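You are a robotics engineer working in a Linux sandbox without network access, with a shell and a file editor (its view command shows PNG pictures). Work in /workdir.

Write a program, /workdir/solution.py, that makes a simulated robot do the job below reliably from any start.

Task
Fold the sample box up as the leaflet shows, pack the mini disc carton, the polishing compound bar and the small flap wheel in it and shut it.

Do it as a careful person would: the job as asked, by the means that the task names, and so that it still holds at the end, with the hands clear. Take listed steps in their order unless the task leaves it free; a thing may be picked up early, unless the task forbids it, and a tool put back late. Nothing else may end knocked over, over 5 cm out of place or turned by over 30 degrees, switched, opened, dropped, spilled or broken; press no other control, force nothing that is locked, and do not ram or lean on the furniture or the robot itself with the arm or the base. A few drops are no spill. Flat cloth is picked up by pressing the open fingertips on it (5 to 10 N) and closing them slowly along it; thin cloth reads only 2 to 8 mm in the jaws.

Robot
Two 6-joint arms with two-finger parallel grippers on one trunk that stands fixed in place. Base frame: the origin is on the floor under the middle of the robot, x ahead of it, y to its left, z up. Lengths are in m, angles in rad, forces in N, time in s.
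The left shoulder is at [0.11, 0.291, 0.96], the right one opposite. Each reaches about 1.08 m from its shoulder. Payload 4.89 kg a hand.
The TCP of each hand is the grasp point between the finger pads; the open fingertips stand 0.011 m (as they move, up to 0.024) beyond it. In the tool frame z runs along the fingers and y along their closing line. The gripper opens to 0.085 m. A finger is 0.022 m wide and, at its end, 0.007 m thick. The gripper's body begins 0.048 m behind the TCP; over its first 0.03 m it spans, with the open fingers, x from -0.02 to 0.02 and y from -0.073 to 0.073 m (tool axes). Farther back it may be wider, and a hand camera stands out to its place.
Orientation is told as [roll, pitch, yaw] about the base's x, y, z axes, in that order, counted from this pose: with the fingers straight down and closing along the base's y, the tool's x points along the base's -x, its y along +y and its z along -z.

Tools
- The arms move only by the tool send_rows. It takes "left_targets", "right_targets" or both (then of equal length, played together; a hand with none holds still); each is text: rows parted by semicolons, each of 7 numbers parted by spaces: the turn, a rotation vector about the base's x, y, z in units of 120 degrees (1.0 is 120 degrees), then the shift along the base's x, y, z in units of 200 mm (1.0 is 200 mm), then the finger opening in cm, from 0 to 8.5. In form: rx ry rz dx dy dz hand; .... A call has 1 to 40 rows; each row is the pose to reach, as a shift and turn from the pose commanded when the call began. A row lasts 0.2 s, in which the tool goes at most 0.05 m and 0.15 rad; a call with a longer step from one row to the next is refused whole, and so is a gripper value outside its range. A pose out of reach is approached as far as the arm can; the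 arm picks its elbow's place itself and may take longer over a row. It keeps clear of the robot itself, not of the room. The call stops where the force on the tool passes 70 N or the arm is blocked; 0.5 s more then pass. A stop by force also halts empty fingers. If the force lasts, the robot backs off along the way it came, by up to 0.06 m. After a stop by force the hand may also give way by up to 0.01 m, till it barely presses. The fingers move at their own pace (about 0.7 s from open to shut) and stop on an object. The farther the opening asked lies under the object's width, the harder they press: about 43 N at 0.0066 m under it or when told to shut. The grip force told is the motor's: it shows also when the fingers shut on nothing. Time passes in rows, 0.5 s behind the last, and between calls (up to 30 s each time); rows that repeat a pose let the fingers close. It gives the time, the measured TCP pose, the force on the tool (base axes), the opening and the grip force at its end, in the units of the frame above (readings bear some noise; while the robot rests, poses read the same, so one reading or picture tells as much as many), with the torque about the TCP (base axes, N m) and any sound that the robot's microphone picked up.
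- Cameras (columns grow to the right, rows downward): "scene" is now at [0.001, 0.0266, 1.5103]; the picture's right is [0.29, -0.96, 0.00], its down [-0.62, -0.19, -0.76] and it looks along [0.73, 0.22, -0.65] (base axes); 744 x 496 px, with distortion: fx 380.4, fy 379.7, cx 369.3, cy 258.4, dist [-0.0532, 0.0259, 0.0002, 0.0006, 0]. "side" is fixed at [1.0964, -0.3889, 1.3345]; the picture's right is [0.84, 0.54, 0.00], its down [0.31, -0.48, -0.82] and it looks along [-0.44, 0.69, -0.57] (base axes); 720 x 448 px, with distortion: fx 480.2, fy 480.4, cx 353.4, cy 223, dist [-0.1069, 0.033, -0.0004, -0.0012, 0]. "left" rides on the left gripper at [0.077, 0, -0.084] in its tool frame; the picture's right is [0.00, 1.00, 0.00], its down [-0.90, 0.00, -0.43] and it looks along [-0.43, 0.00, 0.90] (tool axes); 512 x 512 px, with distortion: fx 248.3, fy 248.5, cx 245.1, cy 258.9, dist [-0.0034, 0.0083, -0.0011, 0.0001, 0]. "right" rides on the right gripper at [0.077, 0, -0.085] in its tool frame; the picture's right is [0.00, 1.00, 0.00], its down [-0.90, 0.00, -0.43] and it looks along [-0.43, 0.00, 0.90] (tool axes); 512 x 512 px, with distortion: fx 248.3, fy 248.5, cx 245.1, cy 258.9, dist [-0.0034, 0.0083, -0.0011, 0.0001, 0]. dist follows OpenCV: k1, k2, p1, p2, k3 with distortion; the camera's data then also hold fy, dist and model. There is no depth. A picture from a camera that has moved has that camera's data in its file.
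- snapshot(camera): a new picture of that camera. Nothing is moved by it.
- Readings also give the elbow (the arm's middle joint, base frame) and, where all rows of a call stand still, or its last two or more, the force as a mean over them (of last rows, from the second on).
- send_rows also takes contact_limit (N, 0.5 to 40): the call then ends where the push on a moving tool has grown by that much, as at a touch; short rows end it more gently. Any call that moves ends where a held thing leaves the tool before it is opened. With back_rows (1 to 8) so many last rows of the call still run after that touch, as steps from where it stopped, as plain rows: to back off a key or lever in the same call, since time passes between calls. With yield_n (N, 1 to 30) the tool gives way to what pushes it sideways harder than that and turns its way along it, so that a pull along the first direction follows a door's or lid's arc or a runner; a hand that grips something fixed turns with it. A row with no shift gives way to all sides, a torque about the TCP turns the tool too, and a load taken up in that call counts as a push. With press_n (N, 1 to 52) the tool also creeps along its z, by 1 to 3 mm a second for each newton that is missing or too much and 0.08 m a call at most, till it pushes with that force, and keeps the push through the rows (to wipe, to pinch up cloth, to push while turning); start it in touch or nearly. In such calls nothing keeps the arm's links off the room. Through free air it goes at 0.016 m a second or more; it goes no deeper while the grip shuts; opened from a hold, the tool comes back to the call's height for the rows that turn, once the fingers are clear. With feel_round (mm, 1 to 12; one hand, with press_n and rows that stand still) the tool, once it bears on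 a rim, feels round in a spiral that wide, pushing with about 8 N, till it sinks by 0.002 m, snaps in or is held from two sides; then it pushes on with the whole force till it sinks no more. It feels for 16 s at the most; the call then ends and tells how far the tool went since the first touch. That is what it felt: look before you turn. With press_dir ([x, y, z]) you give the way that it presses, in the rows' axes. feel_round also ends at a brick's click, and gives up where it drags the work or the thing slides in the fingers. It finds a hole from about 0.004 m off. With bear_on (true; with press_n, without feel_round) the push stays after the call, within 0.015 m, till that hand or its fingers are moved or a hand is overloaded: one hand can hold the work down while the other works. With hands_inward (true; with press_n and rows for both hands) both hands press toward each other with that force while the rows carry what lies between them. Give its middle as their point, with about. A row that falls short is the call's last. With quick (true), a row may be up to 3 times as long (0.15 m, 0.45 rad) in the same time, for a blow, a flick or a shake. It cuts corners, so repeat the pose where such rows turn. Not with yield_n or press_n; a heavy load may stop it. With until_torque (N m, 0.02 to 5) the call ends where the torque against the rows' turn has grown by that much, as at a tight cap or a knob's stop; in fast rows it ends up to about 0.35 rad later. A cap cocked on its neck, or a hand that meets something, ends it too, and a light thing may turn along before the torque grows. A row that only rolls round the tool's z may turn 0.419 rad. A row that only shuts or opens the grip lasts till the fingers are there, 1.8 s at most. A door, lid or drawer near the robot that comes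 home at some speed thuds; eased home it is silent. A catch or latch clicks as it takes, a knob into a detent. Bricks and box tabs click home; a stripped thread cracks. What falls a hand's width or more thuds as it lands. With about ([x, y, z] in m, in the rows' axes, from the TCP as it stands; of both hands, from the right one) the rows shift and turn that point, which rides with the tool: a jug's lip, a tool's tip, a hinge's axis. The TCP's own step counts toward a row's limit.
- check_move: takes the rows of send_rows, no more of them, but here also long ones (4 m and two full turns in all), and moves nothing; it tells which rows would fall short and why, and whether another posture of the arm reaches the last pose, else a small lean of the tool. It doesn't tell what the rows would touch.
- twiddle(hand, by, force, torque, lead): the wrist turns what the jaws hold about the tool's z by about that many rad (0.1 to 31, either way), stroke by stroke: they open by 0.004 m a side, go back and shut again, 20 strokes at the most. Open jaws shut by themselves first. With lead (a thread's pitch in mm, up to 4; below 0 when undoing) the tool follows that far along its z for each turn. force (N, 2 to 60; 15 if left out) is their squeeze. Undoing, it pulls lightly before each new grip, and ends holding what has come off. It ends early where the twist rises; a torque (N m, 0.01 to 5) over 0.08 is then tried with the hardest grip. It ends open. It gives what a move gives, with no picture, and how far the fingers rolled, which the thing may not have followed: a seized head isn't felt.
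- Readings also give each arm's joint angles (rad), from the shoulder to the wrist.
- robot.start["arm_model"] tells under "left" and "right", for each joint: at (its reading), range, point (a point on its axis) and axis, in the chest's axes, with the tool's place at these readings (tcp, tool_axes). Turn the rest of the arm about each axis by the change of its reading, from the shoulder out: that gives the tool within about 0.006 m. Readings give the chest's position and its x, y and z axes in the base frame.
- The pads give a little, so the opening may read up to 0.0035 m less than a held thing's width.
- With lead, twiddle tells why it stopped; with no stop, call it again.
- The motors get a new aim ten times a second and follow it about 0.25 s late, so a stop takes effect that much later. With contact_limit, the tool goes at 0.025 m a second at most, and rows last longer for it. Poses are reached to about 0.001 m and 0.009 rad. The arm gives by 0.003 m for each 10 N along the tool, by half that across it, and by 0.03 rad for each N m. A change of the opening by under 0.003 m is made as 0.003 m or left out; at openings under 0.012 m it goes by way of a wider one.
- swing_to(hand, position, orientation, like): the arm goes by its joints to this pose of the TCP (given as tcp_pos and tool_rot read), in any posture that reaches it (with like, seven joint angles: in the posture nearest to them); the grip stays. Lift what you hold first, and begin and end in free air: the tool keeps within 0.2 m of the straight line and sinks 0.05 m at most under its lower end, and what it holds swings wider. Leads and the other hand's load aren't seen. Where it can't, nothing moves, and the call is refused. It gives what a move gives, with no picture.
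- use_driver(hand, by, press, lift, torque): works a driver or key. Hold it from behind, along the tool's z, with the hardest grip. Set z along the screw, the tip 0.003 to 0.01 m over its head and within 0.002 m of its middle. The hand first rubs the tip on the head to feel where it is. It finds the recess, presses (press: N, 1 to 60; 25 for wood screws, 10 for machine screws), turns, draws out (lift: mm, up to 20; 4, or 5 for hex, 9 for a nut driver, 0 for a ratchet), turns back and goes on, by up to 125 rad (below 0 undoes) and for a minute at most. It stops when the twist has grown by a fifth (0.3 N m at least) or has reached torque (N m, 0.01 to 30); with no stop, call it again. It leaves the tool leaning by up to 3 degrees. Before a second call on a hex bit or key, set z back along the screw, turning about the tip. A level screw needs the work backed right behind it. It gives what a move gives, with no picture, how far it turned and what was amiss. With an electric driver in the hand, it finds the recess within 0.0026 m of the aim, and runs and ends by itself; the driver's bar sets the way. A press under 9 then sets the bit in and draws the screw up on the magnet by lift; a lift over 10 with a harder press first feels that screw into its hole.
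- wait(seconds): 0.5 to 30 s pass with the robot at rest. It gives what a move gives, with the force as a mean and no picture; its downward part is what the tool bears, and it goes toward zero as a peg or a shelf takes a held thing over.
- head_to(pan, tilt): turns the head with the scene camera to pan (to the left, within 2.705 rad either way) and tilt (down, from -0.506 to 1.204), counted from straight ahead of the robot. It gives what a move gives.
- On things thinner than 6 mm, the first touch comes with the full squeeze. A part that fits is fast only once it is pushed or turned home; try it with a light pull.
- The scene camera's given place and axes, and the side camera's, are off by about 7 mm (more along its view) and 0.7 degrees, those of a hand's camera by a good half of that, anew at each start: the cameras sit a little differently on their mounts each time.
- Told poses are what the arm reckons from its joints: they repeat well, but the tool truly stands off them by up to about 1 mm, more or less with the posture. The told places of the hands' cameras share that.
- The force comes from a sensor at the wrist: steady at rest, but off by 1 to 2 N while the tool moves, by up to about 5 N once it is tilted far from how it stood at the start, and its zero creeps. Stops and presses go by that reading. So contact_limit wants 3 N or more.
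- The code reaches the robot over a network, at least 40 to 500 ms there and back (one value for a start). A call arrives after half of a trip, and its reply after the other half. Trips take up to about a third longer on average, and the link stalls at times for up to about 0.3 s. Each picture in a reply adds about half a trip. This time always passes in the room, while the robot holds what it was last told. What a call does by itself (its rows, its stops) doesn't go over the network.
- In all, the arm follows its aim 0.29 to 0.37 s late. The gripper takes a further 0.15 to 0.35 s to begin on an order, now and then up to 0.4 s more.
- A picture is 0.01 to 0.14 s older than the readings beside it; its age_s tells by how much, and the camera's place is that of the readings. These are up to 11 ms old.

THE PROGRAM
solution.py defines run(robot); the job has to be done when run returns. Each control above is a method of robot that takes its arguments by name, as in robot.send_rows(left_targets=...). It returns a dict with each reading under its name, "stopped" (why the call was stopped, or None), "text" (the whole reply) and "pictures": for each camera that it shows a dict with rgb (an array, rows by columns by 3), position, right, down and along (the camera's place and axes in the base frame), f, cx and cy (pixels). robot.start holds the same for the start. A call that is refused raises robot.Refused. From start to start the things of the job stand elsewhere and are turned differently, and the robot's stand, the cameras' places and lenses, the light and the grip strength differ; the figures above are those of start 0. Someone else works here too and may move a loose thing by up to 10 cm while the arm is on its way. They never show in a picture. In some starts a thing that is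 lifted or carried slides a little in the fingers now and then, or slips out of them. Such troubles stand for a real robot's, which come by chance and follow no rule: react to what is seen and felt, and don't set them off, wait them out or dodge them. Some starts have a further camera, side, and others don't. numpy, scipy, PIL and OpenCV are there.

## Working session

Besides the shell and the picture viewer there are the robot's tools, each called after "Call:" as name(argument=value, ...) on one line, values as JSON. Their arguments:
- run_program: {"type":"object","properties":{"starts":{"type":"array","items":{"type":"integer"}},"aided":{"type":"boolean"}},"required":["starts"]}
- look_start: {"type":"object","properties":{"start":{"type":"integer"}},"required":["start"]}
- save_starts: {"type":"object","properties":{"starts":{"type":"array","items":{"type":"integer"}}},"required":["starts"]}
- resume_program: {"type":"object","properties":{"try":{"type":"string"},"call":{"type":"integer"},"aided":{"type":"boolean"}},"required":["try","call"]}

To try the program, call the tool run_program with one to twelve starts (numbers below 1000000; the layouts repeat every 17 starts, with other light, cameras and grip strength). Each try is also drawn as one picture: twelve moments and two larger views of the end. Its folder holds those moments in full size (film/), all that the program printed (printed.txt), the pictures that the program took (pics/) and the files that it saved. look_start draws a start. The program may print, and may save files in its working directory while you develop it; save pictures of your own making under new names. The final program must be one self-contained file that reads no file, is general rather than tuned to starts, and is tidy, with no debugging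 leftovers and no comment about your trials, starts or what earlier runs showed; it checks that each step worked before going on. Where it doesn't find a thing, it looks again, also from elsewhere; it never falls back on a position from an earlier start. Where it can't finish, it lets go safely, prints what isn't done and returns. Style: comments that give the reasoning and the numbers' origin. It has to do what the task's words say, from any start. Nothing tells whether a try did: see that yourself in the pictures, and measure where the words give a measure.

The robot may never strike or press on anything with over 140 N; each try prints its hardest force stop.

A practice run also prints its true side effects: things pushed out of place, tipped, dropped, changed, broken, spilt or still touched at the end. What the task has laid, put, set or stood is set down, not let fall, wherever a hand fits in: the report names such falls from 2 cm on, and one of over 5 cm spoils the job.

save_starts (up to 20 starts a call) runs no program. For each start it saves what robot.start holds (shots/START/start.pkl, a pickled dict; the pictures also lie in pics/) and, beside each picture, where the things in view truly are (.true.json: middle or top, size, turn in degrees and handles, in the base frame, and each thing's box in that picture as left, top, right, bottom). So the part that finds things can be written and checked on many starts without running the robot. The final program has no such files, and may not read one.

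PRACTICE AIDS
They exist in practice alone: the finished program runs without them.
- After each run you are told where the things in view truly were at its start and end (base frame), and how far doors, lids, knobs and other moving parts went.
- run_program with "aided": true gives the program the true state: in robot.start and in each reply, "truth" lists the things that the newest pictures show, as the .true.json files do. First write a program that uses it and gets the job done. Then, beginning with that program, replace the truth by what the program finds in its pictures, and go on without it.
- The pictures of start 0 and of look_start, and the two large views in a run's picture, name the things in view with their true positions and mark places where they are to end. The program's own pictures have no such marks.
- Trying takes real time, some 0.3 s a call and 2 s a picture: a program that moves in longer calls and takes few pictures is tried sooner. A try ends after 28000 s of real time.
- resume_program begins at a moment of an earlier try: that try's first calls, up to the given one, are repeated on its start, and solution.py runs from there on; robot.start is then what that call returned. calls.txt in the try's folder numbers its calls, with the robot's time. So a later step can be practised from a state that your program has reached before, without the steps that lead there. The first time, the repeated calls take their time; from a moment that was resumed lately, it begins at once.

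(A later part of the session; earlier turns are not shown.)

```bash
cd /workdir; ls; wc -l src/*.py; cat build.py; cat src/a_base.py
```

```text
__pycache__
build.py
cam.py
crop.py
dbg.py
dev.py
dry.py
exp.py
final.py
fold.py
geo.py
keep
kin.py
lay.py
lib.py
montage.py
opt.py
opt2.py
opt3.py
opt4.py
pics
runs
shots
solution.py
src
stages.py
start0
sub.py
t1.py
t2.py
t3.py
t4.py
tl.py
tm.py
ts.py
tv.py
tview.py
v
  171 src/a_base.py
  256 src/b_view.py
   81 src/c_items.py
  146 src/d_arms.py
  507 src/e_job.py
  299 src/f_pack.py
 1460 total
import sys,glob
src=''.join(open(f).read() for f in sorted(glob.glob('/workdir/src/?_*.py')))
open('/workdir/final.py','w').write(src)
if len(sys.argv)>1 and sys.argv[1]=='final': open('/workdir/solution.py','w').write(src)
else:
    opts=dict(a.split('=') for a in sys.argv[1:])
    open('/workdir/solution.py','w').write(src+'\n\nOPTS=%r\n'%opts+open('/workdir/dbg.py').read())
"""Fold the sample box, pack the three samples and shut the lid.

Shut fingertips fold the card while the other hand pins it to the table.  A model of
the blank is fitted to the hand cameras' pictures before every fold (where is the box?)
and after it (did the panel stay up?).

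Box frame, in mm: origin on the table under the middle of the base, X away from the
table's near edge, Y toward the lid, Z up.  Panel angles are in degrees, 0 being flat.
"""
import itertools
from collections import namedtuple

import cv2
import numpy as np
from scipy.spatial.transform import Rotation

LEFT, RIGHT = 'left', 'right'
OTHER = {LEFT: RIGHT, RIGHT: LEFT}
UP = np.array([0.0, 0.0, 1.0])


class GiveUp(Exception):
    """A step could not be done, even on repeating it."""


def vec(*values):
    return np.array(values, float)


def unit(v):
    return v / np.linalg.norm(v, axis=-1, keepdims=True)


def sin(degrees):
    return np.sin(np.radians(degrees))


def cos(degrees):
    return np.cos(np.radians(degrees))


def turn(axis, degrees):
    return Rotation.from_rotvec(np.radians(degrees) * np.asarray(axis, float)).as_matrix()


def heading(v):
    return np.degrees(np.arctan2(v[1], v[0]))


def wrap(degrees, period=360):
    return (degrees + period / 2) % period - period / 2


# ---------------------------------------------------------------- the blank

CARD = 2.7        # thickness; the hinges lie in the middle of the card
WALL = 51.2       # back hinge to lid hinge
LID = 162.8       # lid hinge to flap hinge
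BACK_Y = 86.5     # the back hinge; the front hinge lies opposite

Panel = namedtuple('Panel', 'parent hinge outward outline')


def make_panels():
    """The cutting pattern as measured on the flat blank; parents come first."""
    def panel(parent, hinge, outward, outline):
        corners = np.array(outline, float)
        if cv2.contourArea(corners.astype(np.float32), True) < 0:
            corners = corners[::-1]
        return Panel(parent, vec(*hinge, CARD / 2), vec(*outward, 0), corners)

    def strip(half0, y0, half1, y1):
        return [(-half0, y0), (half0, y0), (half1, y1), (-half1, y1)]

    panels = {
        'base': panel(None, (0, 0), (0, 0), strip(91.5, -86.5, 91.5, 86.5)),
        'front wall': panel('base', (0, -86.5), (0, -1), strip(92.5, -86.5, 92.5, -137.7)),
        'wall top': panel('front wall', (0, -137.7), (0, -1), strip(89, -137.7, 89, -144.3)),
        'inner wall': panel('wall top', (0, -144.3), (0, -1), strip(88.5, -144.3, 85, -194.5)),
        'back wall': panel('base', (0, 86.5), (0, 1), strip(92, 86.5, 92, 137.7)),
        'lid': panel('back wall', (0, 137.7), (0, 1), strip(88, 137.7, 88, 300.5)),
        'flap': panel('lid', (0, 300.5), (0, 1), strip(82, 300.5, 70, 343)),
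    }
    wing = [(87, 143), (97, 146), (107, 154), (116, 165), (123, 177), (129, 191),
            (129, 277), (87, 293)]
    for s, name in ((-1, 'near'), (1, 'far')):
        panels[name + ' side'] = panel(
            'base', (s * 91.5, 0), (s, 0),
            [(s * 91.5, -83), (s * 143, -83), (s * 143, 83), (s * 91.5, 83)])
        for t, end, tip in ((-1, 'front', 143), (1, 'back', 141)):
            ear = [(94.5, 83), (141, 83), (141, tip - 20), (131, tip), (94.5, tip)]
            panels['%s %s ear' % (name, end)] = panel(
                name + ' side', (0, t * 83), (0, t), [(s * x, t * y) for x, y in ear])
        panels[name + ' wing'] = panel('lid', (s * 87, 0), (s, 0), [(s * x, y) for x, y in wing])
    return panels


PANELS = make_panels()
HINGES = [name for name in PANELS if name != 'base']


def lineage(name):
    """The panel and all panels between it and the base."""
    return [] if name == 'base' else [name] + lineage(PANELS[name].parent)


def rim_points(corners, spacing=4.0):
    """Points along a counterclockwise outline, off its corners, and their outward normals."""
    points, normals = [], []
    for a, b in zip(corners, np.roll(corners, -1, 0)):
        count = max(1, int(np.linalg.norm(b - a) / spacing) - 1)
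        along = unit(b - a)
        points += [a + (b - a) * (k + 1) / (count + 1) for k in range(count)]
        normals += [(along[1], -along[0], 0)] * count
    return np.c_[points, np.full(len(points), CARD / 2)], np.array(normals)


RIMS = {name: rim_points(panel.outline) for name, panel in PANELS.items()}


class Box:
    """What is known of the box: its place and every hinge's angle, each with a spread."""

    def __init__(self, centre, yaw):
        self.centre, self.yaw = vec(*centre), yaw
        self.angle = dict.fromkeys(HINGES, 0.0)
        self.spread = dict.fromkeys(HINGES, 0.1)
        self.level_spread = 0.006    # of the table's height (m), until a finger has felt it

    def copy(self):
        other = Box(self.centre, self.yaw)
        other.angle, other.spread = dict(self.angle), dict(self.spread)
        other.level_spread = self.level_spread
        return other

    def expect(self, name, angle, spread):
        self.angle[name], self.spread[name] = float(angle), spread

    @property
    def axes(self):
        return turn(UP, self.yaw)

    def world(self, points):
        return self.centre + np.asarray(points, float) @ self.axes.T / 1000

    def local(self, points):
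        return (np.asarray(points, float) - self.centre) @ self.axes * 1000

    def frames(self):
        """For each panel the turn and shift that take the flat pattern to the box frame."""
        frames = {'base': (np.eye(3), np.zeros(3))}
        for name in HINGES:
            panel = PANELS[name]
            rot, shift = frames[panel.parent]
            fold = turn(np.cross(panel.outward, UP), self.angle[name])
            frames[name] = rot @ fold, rot @ (panel.hinge - fold @ panel.hinge) + shift
        return frames

    def first_hit(self, eye, targets):
        """Share of the way from eye to each target at which card is met (inf: never)."""
        nearest = np.full(len(targets), np.inf)
        for name, (rot, shift) in self.frames().items():
            start, way = (eye - shift) @ rot, (targets - eye) @ rot
            share = (CARD / 2 - start[2]) / np.where(abs(way[:, 2]) < 1e-6, 1e-6, way[:, 2])
            spot = start[:2] + way[:, :2] * share[:, None]
            corners = PANELS[name].outline
            sides = unit(np.roll(corners, -1, 0) - corners)
            inward = np.c_[-sides[:, 1], sides[:, 0]]
            inside = (spot @ inward.T - (corners * inward).sum(1)).min(1) > 0
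            nearest = np.where(inside & (share > 0), np.minimum(nearest, share), nearest)
        return nearest
```

```bash
cd /workdir; cat src/b_view.py
```

```text
# ---------------------------------------------------------------- pictures

class View:
    """A picture and its camera.  Colours are log ratios taken against the green table
    top in the same picture, which removes the camera's brightness and cast."""

    def __init__(self, camera, picture, tint=(-0.21, -0.16)):
        self.camera = camera
        self.told_eye = vec(*picture['position'])
        self.told_axes = np.array([picture['right'], picture['down'], picture['along']], float)
        self.lens = np.array([[picture['f'], 0, picture['cx']],
                              [0, picture.get('fy', picture['f']), picture['cy']], [0, 0, 1.0]])
        self.dist = vec(*picture.get('dist', [0] * 5))
        self.remount(np.zeros(6))
        logs = np.log(cv2.GaussianBlur(picture['rgb'].astype(np.float32), (0, 0), 0.8) + 6)
        red, blue = logs[..., 0] - logs[..., 1], logs[..., 2] - logs[..., 1]
        self.light = logs[..., 1].copy()
        green = (red < -0.09) & (red > -0.35) & (blue < -0.04) & (self.light > np.log(50))
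        if green.sum() > 1500:
            tint = np.median(red[green]), np.median(blue[green])
        self.tint = tint
        self.red, self.blue = red - np.float32(tint[0]), blue - np.float32(tint[1])
        # Red over blue is 0 on the table, about 0.22 on the floor and 0.46 on the card.
        self.warm = self.red - self.blue
        lit = self.light > np.log(35)
        self.card = lit & (self.warm > 0.35) & (self.warm < 0.85) & (self.red > 0.27)
        self.table = lit & (abs(self.red) < 0.1) & (abs(self.blue) < 0.11)

    def remount(self, mount):
        """Correct the told place by a shift (m) and a turn (rad) in the camera's own axes."""
        self.eye = self.told_eye + mount[:3] @ self.told_axes
        self.axes = Rotation.from_rotvec(mount[3:]).as_matrix().T @ self.told_axes

    def project(self, points):
        """Pixels of world points; those behind or far beside the camera land far outside."""
        c = (np.asarray(points, float) - self.eye) @ self.axes.T
        depth = np.maximum(c[..., 2], 1e-3)
        x, y = np.clip(c[..., 0] / depth, -2, 2), np.clip(c[..., 1] / depth, -2, 2)
        k1, k2, p1, p2, k3 = self.dist
        r2 = x * x + y * y
        gain = 1 + r2 * (k1 + r2 * (k2 + r2 * k3))
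        bent = np.stack([x * gain + 2 * p1 * x * y + p2 * (r2 + 2 * x * x),
                         y * gain + 2 * p2 * x * y + p1 * (r2 + 2 * y * y)], -1)
        pixels = bent * self.lens.diagonal()[:2] + self.lens[:2, 2]
        return np.where((c[..., 2:] > 0.02) & (r2[..., None] < 3.5), pixels, -1e4)

    def on_level(self, pixels, z):
        """Where the rays through these pixels meet the level z."""
        flat = cv2.undistortPoints(np.asarray(pixels, float).reshape(-1, 1, 2), self.lens, self.dist)
        rays = np.c_[flat.reshape(-1, 2), np.ones(len(flat))] @ self.axes
        return self.eye + rays * ((z - self.eye[2]) / np.minimum(rays[:, 2:], -1e-3))

    def shows(self, pixels, margin=3):
        height, width = self.light.shape
        return ((pixels > margin) & (pixels < vec(width, height) - 1 - margin)).all(-1)

    @staticmethod
    def read(image, pixels):
        """Interpolated values of the image at an (n, m, 2) array of pixels; 0 outside."""
        if not pixels.size:
            return np.zeros(pixels.shape[:2], np.float32)
        return cv2.remap(np.asarray(image, np.float32), pixels.astype(np.float32), None,
                         cv2.INTER_LINEAR)

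    def from_above(self, image, middle, half, cell):
        """The image laid on the level of middle: rows run along world y, columns along x."""
        steps = np.arange(-half, half + cell / 2, cell)
        x, y = np.meshgrid(middle[0] + steps, middle[1] + steps)
        return self.read(image, self.project(np.stack([x, y, np.full_like(x, middle[2])], -1)))


Edges = namedtuple('Edges', 'point pixel across gradient panel outer')


def visible_edges(view, box, chosen=dict.fromkeys(PANELS, slice(None))):
    """The chosen rim points (panel -> index) that the card does not hide from the camera.

    across is the picture's direction out of the panel, gradient the pixels that the
    edge moves that way per metre, and outer tells that no card lies behind the edge.
    """
    frames, eye = box.frames(), box.local(view.eye)
    points, planes, panels = [], [], []
    for name, index in chosen.items():
        rot, shift = frames[name]
        rim, outward = RIMS[name][0][index] @ rot.T + shift, RIMS[name][1][index] @ rot.T
        plane = unit(np.cross(np.cross(outward, rot[:, 2]), rim - eye))
        plane *= np.where((plane * outward).sum(1) < 0, -1, 1)[:, None]
        # Of the card's two faces, the one that stands out farther makes the contour.
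        points.append(rim + np.tanh(4 * plane @ rot[:, 2])[:, None] * rot[:, 2] * CARD / 2)
        planes.append(plane)
        panels += [name] * len(rim)
    points, planes = np.vstack(points), np.vstack(planes)
    world, normals = box.world(points), planes @ box.axes.T
    pixels = view.project(world)
    step = view.project(world + normals * 1e-3) - pixels
    gain = np.maximum(np.linalg.norm(step, axis=1, keepdims=True), 1e-6)
    distance = np.linalg.norm(points - eye, axis=1)
    behind = box.first_hit(eye, points + planes * 0.3)
    keep = view.shows(pixels, 5) & ((behind - 1) * distance > -2.5)
    outer = np.isinf(behind)
    for aside in (2, 5):
        outer &= np.isinf(box.first_hit(eye, points + planes * aside))
    parts = world, pixels, step / gain, normals * gain * 1e3, np.array(panels), outer
    return Edges(*(part[keep] for part in parts))


def match_contour(view, edges, reach):
    """For each edge point the offset (px) at which the card ends, and whether one was found."""
    offsets = np.arange(-reach - 3, reach + 3.1, 0.5)
    pixels = edges.pixel[:, None] + edges.across[:, None] * offsets[:, None]
    warm, light = view.read(view.warm, pixels), view.read(view.light, pixels)
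    inner, beyond = warm[:, :-12], warm[:, 12:]
    drop = warm[:, 4:-8] - warm[:, 8:-4]
    # A dark thing beyond the card is a finger in front of it, not its edge.
    real = ((inner > 0.33) & (inner - beyond > 0.14) & (light[:, 12:] > light[:, :-12] - 1.0)
            & view.shows(pixels[:, :-12], 0) & view.shows(pixels[:, 12:], 0))
    rank = np.where(real, drop / (1 + (offsets[6:-6] / reach) ** 2), 0)
    best, rows = rank.argmax(1), np.arange(len(rank))
    # The edge lies at the middle of the fall in warmth around the best place.
    around = best[:, None] + 6 + np.arange(-4, 5)
    fall = np.maximum(warm[rows[:, None], around - 1] - warm[rows[:, None], around + 1], 1e-4) ** 2
    return (fall * offsets[around]).sum(1) / fall.sum(1), rank[rows, best] > 0.06


def fit_box(views, box, mounts=None, reaches=(12, 12, 7, 4, 3)):
    """Fit the box's place and its loose hinges to the card's contour in the views.

    With mounts (camera -> correction) those cameras' mounts are fitted too.  Returns
    the fitted box and the share of the contour in plain view that agrees with it.
    """
    start, box, cameras = box, box.copy(), list(mounts or ())
    # The priors hold what a picture cannot tell.  The mounts' come from the robot's data.
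    spread = np.r_[0.01, 0.01, np.radians([3] + [box.spread[name] for name in HINGES]),
                   np.tile([0.004] * 3 + [0.008] * 3, len(cameras))]
    agree = 0.0
    for reach in reaches:
        frames, rows, misses, plain = box.frames(), [], [], 0
        for view in views:
            if view.camera in cameras:
                view.remount(mounts[view.camera])
            edges = visible_edges(view, box)
            edges = Edges(*(part[edges.outer] for part in edges))
            miss, found = match_contour(view, edges, reach)
            beside = edges.pixel[:, None] + edges.across[:, None] * vec(-4, 4)[:, None]
            clear = view.read(view.card | view.table, beside).min(1) > 0.5
            plain += (clear | found & (abs(miss) < 1.5)).sum()
            g, p = edges.gradient[found], edges.point[found]
            columns = [g[:, 0], g[:, 1], np.cross(p - box.centre, g)[:, 2]]
            for name in HINGES:
                panel, (rot, shift) = PANELS[name], frames[name]
                axis = box.axes @ rot @ np.cross(panel.outward, UP)
                moved = np.isin(edges.panel[found], [n for n in HINGES if name in lineage(n)])
                columns.append(moved * (np.cross(p - box.world(rot @ panel.hinge + shift), g) @ axis))
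            for camera in cameras:
                own = -1.0 * (camera == view.camera)
                columns += [*(own * g @ view.axes.T).T,
                            *(own * np.cross(p - view.eye, g) @ view.axes.T).T]
            rows.append(np.stack(columns, 1))
            misses.append(miss[found])
        rows, misses = np.vstack(rows), np.concatenate(misses)
        if len(misses) < 25:
            return start, 0.0
        gone = np.concatenate([(box.centre - start.centre)[:2], np.radians(
            [box.yaw - start.yaw] + [box.angle[name] - start.angle[name] for name in HINGES]),
            *(mounts[camera] for camera in cameras)])
        left = misses
        for scale in (reach, reach / 2, reach / 4, reach / 4):
            # Neighbouring points share their errors, so each counts as good to 2 px only.
            weight = 0.25 / (1 + (left / scale) ** 2) ** 2
            step = np.linalg.solve(rows.T * weight @ rows + np.diag(spread ** -2.0),
                                   rows.T * weight @ misses - gone / spread ** 2)
            left = misses - rows @ step
        box.centre[:2] += step[:2]
        box.yaw += np.degrees(step[2])
        for k, name in enumerate(HINGES):
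            box.angle[name] += np.degrees(step[3 + k])
        for camera, change in zip(cameras, step[3 + len(HINGES):].reshape(-1, 6)):
            mounts[camera] = mounts[camera] + change
        agree = (abs(left) < 1.5).sum() / max(plain, 50)
    return box, agree


def read_angle(view, box, name, angles):
    """The one of these angles at which the panel's rim is seen best, and how well (-1 to 1).

    A cut edge shows its flutes, and a standing panel is much darker than flat card, so
    the rim is a line of contrast even against card.  Points behind a finger count nothing.
    """
    trial, panel, scores = box.copy(), PANELS[name], []
    contrast = cv2.morphologyEx(view.light, cv2.MORPH_GRADIENT, np.ones((3, 3), np.uint8))
    contrast = np.maximum(contrast, cv2.morphologyEx(view.warm, cv2.MORPH_GRADIENT, np.ones((3, 3), np.uint8)))
    brown, lit = view.warm > 0.33, view.light > np.log(45)
    free = (RIMS[name][0] - panel.hinge) @ panel.outward > 8
    for angle in angles:
        trial.angle[name] = angle
        edges = visible_edges(view, trial, {name: free})
        pixels = edges.pixel[:, None] + edges.across[:, None] * vec(-4, -2, -1, 0, 4)[:, None]
        card, plain = view.read(brown, pixels) > 0.5, view.read(brown | lit, pixels).min(1) > 0.5
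        strength = np.clip(view.read(contrast, pixels)[:, 1:4].mean(1) / 0.3, 0, 1)
        wrong = ~card[:, :2].any(1) | edges.outer & card[:, 4]
        scores.append((np.where(wrong, -0.7, strength - 0.25) * plain).sum() / (plain.sum() + 0.3 * free.sum()))
    scores = np.convolve(np.pad(scores, 1, 'edge'), (0.25, 0.5, 0.25), 'valid')
    return float(angles[scores.argmax()]), scores.max()


def search_box(view, box, half, yaws):
    """Slide and turn the box's outline over the picture; return the best box and its score."""
    cell, size = 0.005, 80
    seen = view.from_above(view.card * 1.0 - view.table, box.centre, half + size * cell, cell)
    best, best_score = box, -1.0
    for yaw in yaws:
        trial = box.copy()
        trial.yaw = yaw
        shape = np.zeros((2 * size + 1,) * 2, np.uint8)
        for name, (rot, shift) in trial.frames().items():
            outline = PANELS[name].outline
            corners = trial.world(np.c_[outline, np.zeros(len(outline))] @ rot.T + shift)
            rays = corners - view.eye
            ground = view.eye + rays * (box.centre[2] - view.eye[2]) / np.minimum(rays[:, 2:], -0.03)
            cells = (ground - box.centre)[:, :2] / cell + size
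            cv2.fillConvexPoly(shape, np.round(cells * 8).astype(np.int32), 1, shift=3)
        pattern = 2.0 * shape.astype(np.float32) - cv2.dilate(shape, np.ones((11, 11), np.uint8))
        scores = cv2.matchTemplate(seen, pattern, cv2.TM_CCORR) / abs(pattern).sum()
        _, score, _, spot = cv2.minMaxLoc(scores)
        if score > best_score:
            trial.centre[:2] += vec(*spot) * cell - half
            best, best_score = trial, score
    return best, best_score


Table = namedtuple('Table', 'yaw edge left_end')


def find_table(view, z):
    """The green top's near edge: the heading into the table, its distance and its left end."""
    middle, half, cell = vec(0.8, 0, z), 1.1, 0.005
    green = (view.from_above(view.table, middle, half, cell) > 0.5).astype(np.uint8)
    green = cv2.morphologyEx(green, cv2.MORPH_OPEN, np.ones((4, 4), np.uint8))
    card = (view.from_above(view.card, middle, half, cell) > 0.5).astype(np.uint8)
    count, labels = cv2.connectedComponents(cv2.dilate(green | card, np.ones((5, 5), np.uint8)))
    sizes = np.bincount(labels[green > 0], minlength=count)
    if sizes.max() * cell ** 2 < 0.05:
        return None
    top = green * (labels == sizes.argmax())
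    rim = top - cv2.erode(top, np.ones((3, 3), np.uint8))
    points = np.argwhere(rim)[:, ::-1] * cell - half + middle[:2]

    def support(yaw):
        depth = points @ vec(cos(yaw), sin(yaw))
        edge = np.percentile(depth, 1)
        return (abs(depth - edge - 0.002) < 0.006).sum() * (edge > 0.25), yaw, edge

    _, yaw, edge = max(support(yaw) for yaw in np.arange(-70, 70.1, 0.5))
    return Table(yaw, edge, np.percentile(points @ vec(-sin(yaw), cos(yaw)), 98))
```

```bash
cd /workdir; cat src/c_items.py src/d_arms.py
```

```text
# ---------------------------------------------------------------- the samples

Sample = namedtuple('Sample', 'name length width slot')
Found = namedtuple('Found', 'centre yaw score')
SAMPLE_HEIGHT = 0.02
# Sizes in mm.  The slots leave the jaws room beside each sample, and keep all of them
# clear of the wings and the flap that come down along the walls.
BAR = Sample('polishing compound bar', 85, 36, (0, 46))
CARTON = Sample('mini disc carton', 55, 55, (33, -20))
WHEEL = Sample('small flap wheel', 50, 50, (-33, -20))
SAMPLES = (CARTON, BAR, WHEEL)


def period(sample):
    """The turn after which the sample looks the same again."""
    return 1 if sample is WHEEL else 90 if sample is CARTON else 180


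def footprint(sample, centre, yaw):
    """The sample's outline on its stand, in world points; its length lies along yaw."""
    if sample is WHEEL:
        around = np.arange(0, 360, 20)
        outline = np.c_[cos(around), sin(around), 0 * around]
    else:
        outline = vec((1, 1, 0), (-1, 1, 0), (-1, -1, 0), (1, -1, 0))
    return centre + outline * vec(sample.length, sample.width, 0) / 2000 @ turn(UP, yaw).T


def sample_colours(view, sample):
    """Pixels of the sample's telling colour, and pixels of its second colour."""
    def ramp(image, low, high):
        return np.clip((image - low) / (high - low), 0, 1)

    yellow = ramp(view.warm, 0.62, 0.85) * (view.red > 0.3) * (view.red < 0.75)
    if sample is CARTON:
        return yellow, 0 * yellow
    if sample is WHEEL:
        return ramp(-view.warm, 0.12, 0.3) * (view.blue > 0.15), yellow
    # The bar is a deeper green than the table and bears white print.
    usual = cv2.medianBlur((view.light * 40).astype(np.uint8), 71) / 40
    white = ramp(view.light - usual, 0.04, 0.15) * (abs(view.warm) < 0.22)
    return ramp(-view.red, 0.04, 0.14) * (view.blue < 0.12), white


def find_sample(view, sample, middle, half):
    """The best match of the sample's silhouette within half (m) of middle, on that level."""
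    key, second = sample_colours(view, sample)

    def silhouette(centre, extent, cell):
        # The second colour counts only near the telling one; glare can whiten most of the bar.
        own, other = (view.from_above(image, centre, extent, cell) for image in (key, second))
        span = 2 * int((0.05 if sample is BAR else 0.015) / cell) + 1
        sure = cv2.morphologyEx((own > 0.5).astype(np.uint8), cv2.MORPH_OPEN, np.ones((2, 2), np.uint8))
        return np.maximum(own, other * cv2.dilate(sure, np.ones((span, span), np.uint8)))

    # Blobs of the sample's size stand out against their surroundings.
    coarse = silhouette(middle + UP * SAMPLE_HEIGHT / 2, half + 0.16, 0.004)
    blobs = (cv2.GaussianBlur(coarse, (0, 0), 5) - 1.5 * cv2.GaussianBlur(coarse, (0, 0), 16))[40:-40, 40:-40].copy()
    best, cell, size, slide = Found(middle, 0.0, 0.0), 0.0015, 60, 0.03
    for _ in range(3):
        _, height, _, spot = cv2.minMaxLoc(blobs)
        if height < 0.02:
            break
        cv2.circle(blobs, spot, 14, 0, -1)
        guess = middle + vec(*(vec(*spot) * 0.004 - half), 0)
        seen = cv2.morphologyEx(silhouette(guess, slide + size * cell, cell), cv2.MORPH_CLOSE, np.ones((7, 7)))
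        for yaw in np.arange(0, period(sample), 3):
            foot = footprint(sample, guess, yaw)
            top = view.eye + (foot + UP * SAMPLE_HEIGHT - view.eye) / (
                1 - SAMPLE_HEIGHT / (view.eye[2] - guess[2]))
            cells = (np.vstack([foot, top]) - guess)[:, :2] / cell + size
            shape = np.zeros((2 * size + 1,) * 2, np.uint8)
            cv2.fillConvexPoly(shape, cv2.convexHull(np.round(cells * 8).astype(np.int32)), 1, shift=3)
            pattern = 2.0 * shape.astype(np.float32) - cv2.dilate(shape, np.ones((13, 13), np.uint8))
            scores = cv2.matchTemplate(seen, pattern, cv2.TM_CCORR) / shape.sum()
            _, score, _, spot = cv2.minMaxLoc(cv2.GaussianBlur(scores, (0, 0), 1))
            if score > best.score:
                best = Found(guess + vec(*(vec(*spot) * cell - slide), 0), float(yaw), score)
    return best


# ---------------------------------------------------------------- the arms

Pose = namedtuple('Pose', 'place axes grip')    # TCP (m), tool axes as columns, opening (m)
DOWN = np.diag([-1.0, 1.0, -1.0])               # the tool's axes at zero roll, pitch and yaw
SHOULDER = {LEFT: vec(0.06, 0.42, 0.96), RIGHT: vec(0.06, -0.42, 0.96)}   # from the arm model
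TIP_CORNERS = vec(*((x, y, 0) for x in (-11, 11) for y in (-6.5, 6.5)))   # shut fingers, mm
BULGE = 12.5      # half the thickness of the shut fingers just above their tips, mm


def attitude(camera, lean_x=0, lean_y=0):
    """Tool axes with the camera toward that heading and the wrist leaning along X and Y."""
    wrist = unit(vec(np.tan(np.radians(lean_x)), np.tan(np.radians(lean_y)), 1))
    axis = np.cross(UP, wrist)
    lean = turn(axis / max(np.linalg.norm(axis), 1e-9), np.degrees(np.arccos(wrist[2])))
    return lean @ turn(UP, camera - 180) @ DOWN


def finger_length(grip):
    """How far the tips stand beyond the TCP: the fingers swing on links of 57.5 mm."""
    return np.sqrt(0.0575 ** 2 - (grip / 2 - 0.0055) ** 2) - 0.033


def spare_reach(hand, pose):
    """How much farther (m) the arm could stretch at this pose, and its last joint's angle.

    The link lengths are those of the arm model: upper arm and forearm together 0.8172,
    the wrist 0.1333 to the side and 0.0997 down, and 0.242 from there to the TCP.
    """
    along = pose.axes[:, 2]
    wrist = pose.place - 0.242 * along - SHOULDER[hand]
    aside = np.arcsin(min(1.0, 0.1333 / np.hypot(wrist[0], wrist[1])))
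    swing = heading(wrist) + np.degrees(aside) * (1 if hand == LEFT else -1)
    link = unit(np.cross(along, vec(-sin(swing), cos(swing), 0)))
    forearm_end = wrist - 0.0997 * link
    stretch = np.hypot(forearm_end @ vec(cos(swing), sin(swing), 0), forearm_end[2])
    roll = np.arctan2(-pose.axes[:, 0] @ np.cross(along, link), -pose.axes[:, 0] @ link)
    return 0.8172 - stretch, roll


def reachable(hand, *poses):
    """With 12 mm of stretch and some of the last joint's 3.05 rad to spare, and not so
    close to the shoulder (0.205 m) that the arm would meet itself."""
    return all(0.012 < spare < 0.6 and abs(roll) < 2.75
               for spare, roll in (spare_reach(hand, pose) for pose in poses))


def shifted(pose, by):
    return pose._replace(place=pose.place + by)


def drawn_in(hand, pose):
    """For poses that need not be exact: moved toward the shoulder until they are in reach."""
    while spare_reach(hand, pose)[0] < 0.015:
        pose = shifted(pose, 0.01 * unit(SHOULDER[hand] - pose.place))
    return pose


class Arms:
    """Absolute poses on top of send_rows, whose rows count from the last commanded pose."""

    def __init__(self, robot):
        self.robot, self.state, self.heard = robot, robot.start, ''
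        self.aim = {hand: Pose(None, None, min(0.085, self.opening(hand))) for hand in (LEFT, RIGHT)}
        self.settle(LEFT, RIGHT)

    def settle(self, *hands):
        """Count on from the measured pose.  Done under load, this keeps the load."""
        for hand in hands:
            axes = Rotation.from_euler('xyz', self.state[hand + '_tool_rot']).as_matrix() @ DOWN
            self.aim[hand] = Pose(vec(*self.state[hand + '_tcp_pos']), axes, self.aim[hand].grip)

    def opening(self, hand):
        return self.state[hand + '_grip_width']

    def force(self, hand):
        return vec(*self.state[hand + '_contact_force'])

    def tip(self, hand):
        pose = self.aim[hand]
        return pose.place + pose.axes[:, 2] * finger_length(pose.grip)

    def take(self, reply):
        self.state = reply
        self.heard += ''.join(line for line in reply['text'].split('\n') if line.startswith('heard'))

    def wait(self, seconds):
        self.take(self.robot.wait(seconds=seconds))

    def between(self, start, poses, step):
        """Rows through the poses, at most step (m) and 0.13 rad apart."""
        rows = []
        for end in poses:
            way = end.place - start.place
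            swing = Rotation.from_matrix(end.axes @ start.axes.T).as_rotvec()
            count = int(max(np.linalg.norm(way) / step, np.linalg.norm(swing) / 0.13)) + 1
            rows += [Pose(start.place + way * k / count,
                          Rotation.from_rotvec(swing * k / count).as_matrix() @ start.axes, end.grip)
                     for k in range(1, count + 1)]
            start = end
        return rows

    def row_text(self, hand, pose):
        start = self.aim[hand]
        swing = Rotation.from_matrix(pose.axes @ start.axes.T).as_rotvec() / np.radians(120)
        return ' '.join('%.5f' % v for v in (*swing, *(pose.place - start.place) / 0.2, pose.grip * 100))

    def move(self, paths, step=0.04, **options):
        """Take each hand through its poses; False if the move was stopped or fell short."""
        rows = {hand: self.between(self.aim[hand], poses, step) for hand, poses in paths.items()}
        count = max(len(own) for own in rows.values())
        rows = {hand: own + own[-1:] * (count - len(own)) for hand, own in rows.items()}
        for first in range(0, count, 40):
            self.take(self.robot.send_rows(
                **{hand + '_targets': '; '.join(self.row_text(hand, pose) for pose in own[first:first + 40])
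                   for hand, own in rows.items()}, **options))
            for hand, own in rows.items():
                self.aim[hand] = own[first:first + 40][-1]
            if self.state['stopped'] or any('out of reach' in key for key in self.state):
                self.settle(LEFT, RIGHT)
                return False
        return True

    def go(self, hand, *poses, step=0.04, **options):
        return self.move({hand: poses}, step, **options)

    def press(self, hands, force, direction, **options):
        """Creep along direction for two seconds until the hands push with that force."""
        self.move({hand: [self.aim[hand]] * 10 for hand in hands}, press_n=force,
                  press_dir=[float(v) for v in direction], **options)
        self.settle(*hands)

    def feel(self, hand, pose, expected, force=5):
        """Go down to pose until something bears the tool; False if nothing does.

        The force reading is noisy in motion, so a stop above the expected TCP height
        counts only if the force is still there at rest.
        """
        for _ in range(4):
            before = self.force(hand)[2]
            if self.go(hand, pose, step=0.002, contact_limit=force):
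                return False
            if self.aim[hand].place[2] < expected or self.force(hand)[2] - before > force / 2:
                break
        return True
```

```bash
cd /workdir; sed -n 1,270p src/e_job.py
```

```text
# ---------------------------------------------------------------- the job

BENCH = 0.74      # a usual bench height; only the first guess, until pictures and touch tell
CLEAR = 140       # fingertips travel this high (mm), above every standing wall
INSET = 0.088     # the base's middle this far from the table's edge lets the near panels overhang

# A flat panel's fold: who does it, where along the hinge (lift, then overfold), with what
# attitudes, and how far.  A crease springs back to 0.6 of the angle it was held at, so
# a panel that is to stand at 90 degrees has to be held at 150; the angles asked are a
# little larger because the arm gives.  least is the angle that the next steps need.
Fold = namedtuple('Fold', 'name hand width spots attitudes depth push over aim least')
NEAR_SIDE = Fold('near side', RIGHT, 51.5, (10, 10), ((270, -15, 0), (270, -15, 0)), 5, 12, 162, 90, 85)
FAR_SIDE = Fold('far side', LEFT, 51.5, (5, 25), ((90, 0, 0), (90, 5, 12)), 2, 16, 158, 90, 85)
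NEAR_WING = Fold('near wing', RIGHT, 42, (205, 205), ((270, -19, -17), (270, -19, -17)), 8, 10, 167, 97, 91)
FAR_WING = Fold('far wing', LEFT, 42, (235, 235), ((90, 0, 0), (90, 5, 12)), 2, 16, 167, 98, 91)
# The flap is left leaning out, so that it will press on the inner wall and hold the lid.
FLAP = Fold('flap', LEFT, 42.5, (25, 25), ((180, 0, 0), (180, 0, 10)), 2, 16, 122, 69, 58)

# Where the other hand pins the card: it leans away from the fold and from the working hand.
Hold = namedtuple('Hold', 'hand point attitude force')
BEHIND_FRONT = Hold(LEFT, (0, 68, CARD), (180, 0, 35), 50)
ON_WALL_TOP = Hold(RIGHT, (0, -91, 45), (270, -15, -32), 25)

Grasp = namedtuple('Grasp', 'hand pose lean')


class Job:
    def __init__(self, robot):
        self.robot, self.arms = robot, Arms(robot)
        self.mounts = {LEFT: np.zeros(6), RIGHT: np.zeros(6)}
        self.tints, self.seen = {}, {}
        self.box = self.table = self.held = None
        self.lost = False

    # ---- poses in the box frame

    def tip(self, point, axes, grip=0.0):
        """The pose that puts the middle of the fingertips at this point."""
        axes = self.box.axes @ axes
        return Pose(self.box.world(point) - axes[:, 2] * finger_length(grip), axes, grip)

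    def corner(self, point, axes, side=0):
        """The shut tip's lowest corner at the point's height, its end toward side * Y at its Y."""
        corners = TIP_CORNERS @ axes.T
        return self.tip(vec(*point) - vec(0, side * (side * corners[:, 1]).max(), corners[:, 2].min()), axes)

    def ball(self, point, axes):
        """The shut tip taken as a ball, for pushes whose direction keeps changing."""
        return self.tip(point + axes[:, 2] * BULGE, axes)

    def where(self, hand):
        return self.box.local(self.arms.tip(hand))

    # ---- moves

    def rise(self, hand, height=CLEAR):
        """Go straight up.  In free air the measured pose is again the commanded one."""
        if self.held and self.held.hand == hand:
            self.held = None
        gap = height - self.where(hand)[2]
        if gap > 20:
            self.arms.go(hand, shifted(self.arms.aim[hand], UP * gap / 1000))
            self.arms.settle(hand)

    def route(self, hand, pose):
        """Over the top to the pose, ending at rest so that a picture can follow."""
        self.rise(hand)
        low = CLEAR - self.box.local(pose.place + pose.axes[:, 2] * finger_length(pose.grip))[2]
        return [shifted(pose, UP * max(low, 0) / 1000), pose, pose]

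    def travel(self, hand, pose):
        return self.arms.go(hand, *self.route(hand, pose))

    def stand_by(self, *hands):
        spots = {LEFT: self.tip((-20, 270, 200), attitude(135, 0, 10)),
                 RIGHT: self.tip((-110, -250, 200), attitude(210, -15, -10))}
        self.arms.move({hand: self.route(hand, drawn_in(hand, spots[hand])) for hand in hands})

    def park(self, *hands):
        """Out of the other arm's way, in front of the hand's own shoulder."""
        square = turn(UP, self.table.yaw)
        spots = {hand: Pose(SHOULDER[hand] + square @ vec(0.42, 0.04 if hand == LEFT else 0, 0.03),
                            square @ DOWN, 0.0) for hand in hands}
        self.arms.move({hand: self.route(hand, spots[hand]) for hand in hands})

    def touch(self, hand, pose, doubt=0.004):
        """Set the tip down where pose has it touch; returns how much higher (m) it stopped."""
        self.travel(hand, shifted(pose, UP * (doubt + 0.006)))
        self.arms.feel(hand, shifted(pose, -UP * (doubt + 0.003)), pose.place[2] - doubt + 0.0055)
        return self.arms.aim[hand].place[2] - pose.place[2]

    def sight(self, hand, point, axes):
        """Hover over a point of the box and look, for the box may have been moved meanwhile."""
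        self.travel(hand, self.corner((point[0], point[1], CLEAR), axes))
        self.look(hand)

    def pinned(self, hold):
        return (self.held is hold and not self.lost
                and np.linalg.norm((self.where(hold.hand) - hold.point)[:2]) < 25)

    def hold(self, hold):
        if self.pinned(hold):
            return
        if self.held is hold:
            self.stand_by(OTHER[hold.hand])
        axes = attitude(*hold.attitude)
        self.sight(hold.hand, hold.point, axes)
        # Once packing has begun, the samples leave no room for a dragging finger.
        if not self.seen and (self.lost or not self.lies_well(2.5)):
            self.bring_to_edge()
            self.sight(hold.hand, hold.point, axes)
        elif self.lost:
            self.stand_by(RIGHT)
            self.overview()
            self.stand_by(LEFT)
        self.touch(hold.hand, self.corner(hold.point, axes))
        self.arms.press([hold.hand], hold.force, -UP, bear_on=True)
        self.held = hold

    def approach(self, hold, point, axes):
        """Pin the box, and look at it with the working hand over the point."""
        for _ in range(3):
            self.hold(hold)
            self.sight(OTHER[hold.hand], point, axes)
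            if self.pinned(hold):
                return
        raise GiveUp('the box does not stay under the holding finger')

    # ---- looking

    def picture(self, camera):
        picture = self.robot.snapshot(camera=camera)['pictures'][camera]
        view = View(camera, picture, *self.tints.get(camera, ()))
        self.tints[camera] = (view.tint,)
        view.remount(self.mounts.get(camera, np.zeros(6)))
        return view

    def look(self, hand):
        """Bring the box's place up to date from this hand's camera."""
        view = self.picture(hand)
        box, agree = fit_box([view], self.box)
        if agree < 0.7:
            moved = search_box(view, self.box, 0.13, self.box.yaw + np.arange(-32, 33, 4))[0]
            box, agree = max((box, agree), fit_box([view], moved), key=lambda fit: fit[1])
        self.lost = agree < 0.5
        if not self.lost:
            self.box = box
        return view

    def measure(self, hand, name, lowest=0):
        """The panel's angle as this hand's camera sees it; lowest if it is not made out."""
        angle, score = read_angle(self.look(hand), self.box, name, np.arange(lowest, 120, 1.5))
        self.box.expect(name, *((angle, 2) if score > 0.15 else (lowest, 10)))
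        return self.box.angle[name]

    def find_blank(self):
        """Find the table and the blank with the head, turning it if they are not in view."""
        pan, tilt = self.robot.start['head pan, tilt']
        for look_aside in (0, 0, -0.5, 0.5):
            view = self.picture('scene')
            table = find_table(view, BENCH)
            if table:
                guess = Box(turn(UP, table.yaw) @ vec(table.edge + 0.25, 0, BENCH), 0)
                box, score = search_box(view, guess, 0.7, np.arange(0, 360, 6))
                if score > 0.65:
                    self.box, self.table = fit_box([view], box)[0], table
                    return
            self.arms.move({hand: [Pose(SHOULDER[hand] * vec(1, 1.4, 1) + vec(0.4, 0, 0.1), DOWN, 0.0)]
                            for hand in (LEFT, RIGHT)})
            self.robot.head_to(pan=pan + look_aside, tilt=tilt)
        raise GiveUp('the flat box was not found')

    def overview(self):
        """Look at the whole box with the left hand's camera, wherever it has got to."""
        for height in (200, 300):
            square = turn(UP, self.table.yaw - self.box.yaw)
            above = self.tip(vec(0, 75, height) + square @ vec(30, 0, 0), square @ attitude(180))
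            self.travel(LEFT, drawn_in(LEFT, above))
            view = self.picture(LEFT)
            box, score = search_box(view, self.box, 0.15, self.box.yaw + np.arange(-40, 41, 4))
            box, agree = fit_box([view], box, {LEFT: self.mounts[LEFT]})
            if agree > 0.7:
                self.box, self.lost = box, False
                return view
        raise GiveUp('the box was lost from view')

    def refine_table(self, view):
        """From above, the table's dark front face no longer blurs where its top ends."""
        axes = turn(UP, self.table.yaw)
        along = (self.box.centre @ axes)[1] + np.arange(-0.3, 0.4, 0.01)
        depth = self.table.edge + np.arange(-0.04, 0.07, 0.001)
        grid = np.stack([*np.meshgrid(depth, along), np.full((len(along), len(depth)), self.box.centre[2])], -1)
        pixels = view.project(grid @ axes.T)
        green = view.read(view.table, pixels) > 0.5
        first = green.argmax(1)
        outside = np.arange(len(depth)) < first[:, None] - 3
        good = ((first > 8) & (green.sum(1) > 10) & view.shows(pixels).all(1)
                & ((view.read(view.card, pixels) * outside).sum(1) < 2))
        if good.sum() > 12:
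            points = np.c_[depth[first[good]], along[good]].astype(np.float32)
            dx, dy, x, y = cv2.fitLine(points, cv2.DIST_WELSCH, 0.003, 1e-4, 1e-4).ravel()
            skew = float(np.degrees(np.arctan(-dx / dy)))
            if abs(skew) < 4:
                self.table = Table(self.table.yaw + skew, x * cos(skew) + y * sin(skew), self.table.left_end)

    def calibrate(self):
        """Fit the hand cameras' mounts on the flat blank.

        A mount's error turns with the hand while the blank stays, so views from three
        headings of each hand tell the two apart.
        """
        views = []
        for hand, spots in (
                (LEFT, (((30, 75, 200), (180, 0, 0)), ((0, 20, 220), (90, 0, 15)),
                        ((-20, 110, 220), (260, -10, 0)))),
                (RIGHT, (((-70, 20, 200), (180, -20, 0)), ((-60, 40, 200), (270, -20, -15)),
                         ((-60, -20, 200), (110, -22, 0))))):
            for point, angles in spots:
                self.travel(hand, drawn_in(hand, self.tip(point, attitude(*angles))))
                views.append(self.picture(hand))
            self.stand_by(hand)
        mounts = dict(self.mounts)
        box, agree = fit_box(views, self.box, mounts, (14, 14, 10, 7, 4, 3, 3))
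        if agree > 0.75:
            self.box, self.mounts = box, mounts
        return agree > 0.75

    # ---- bringing the blank to the table's edge

    def work_place(self):
        """The spot along the edge that suits both arms, with the flap still on the table."""
        axes = turn(UP, self.table.yaw)
        depth = self.table.edge + INSET

        def beside(hand, distance):
            shoulder = SHOULDER[hand] @ axes
            aside = np.sqrt(max(distance ** 2 - (depth - shoulder[0]) ** 2, 0.15 ** 2))
            return shoulder[1] + (aside if hand == RIGHT else -aside)

        # The right arm reaches across the box up to 0.97 m; the left one is cramped within 0.53 m.
        along = min(beside(RIGHT, 0.97), beside(LEFT, 0.53), 0.13, self.table.left_end - 0.385)
        return axes @ vec(depth, along, self.box.centre[2])

    def lies_well(self, slack):
        miss = (self.work_place() - self.box.centre) @ turn(UP, self.table.yaw) / slack
        return (abs(miss[0]) < 0.008 and -0.01 < miss[1] < 0.03
                and abs(wrap(self.table.yaw - self.box.yaw)) < 2.5 * slack)

    def drag(self):
        """Slide the blank with a fingertip on each end; with one, if the right cannot reach."""
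        square = turn(UP, self.table.yaw - self.box.yaw)

        def grip_at(hand, point, camera, leans, lean_y):
            for lean in leans:
                axes = square @ attitude(camera, lean, lean_y)
                pose = self.corner(point, axes)
                if reachable(hand, pose, shifted(pose, UP * CLEAR / 1000)):
                    return {hand: (point, axes)}
            return {}

        on_base = (-40, -60, CARD) if self.box.angle['near side'] < 30 else (-10, -20, CARD)
        grips = grip_at(RIGHT, on_base, 190, range(-15, -36, -5), -10)
        grips = {**grip_at(LEFT, (0, 230 if grips else 40, CARD), 150, range(5, -36, -5), 10), **grips}
        if LEFT not in grips:
            raise GiveUp('the box lies out of reach')
        self.sight(LEFT, *grips[LEFT])
        for hand, grip in grips.items():
            higher = self.touch(hand, self.corner(*grip), 3 * self.box.level_spread + 0.003)
```

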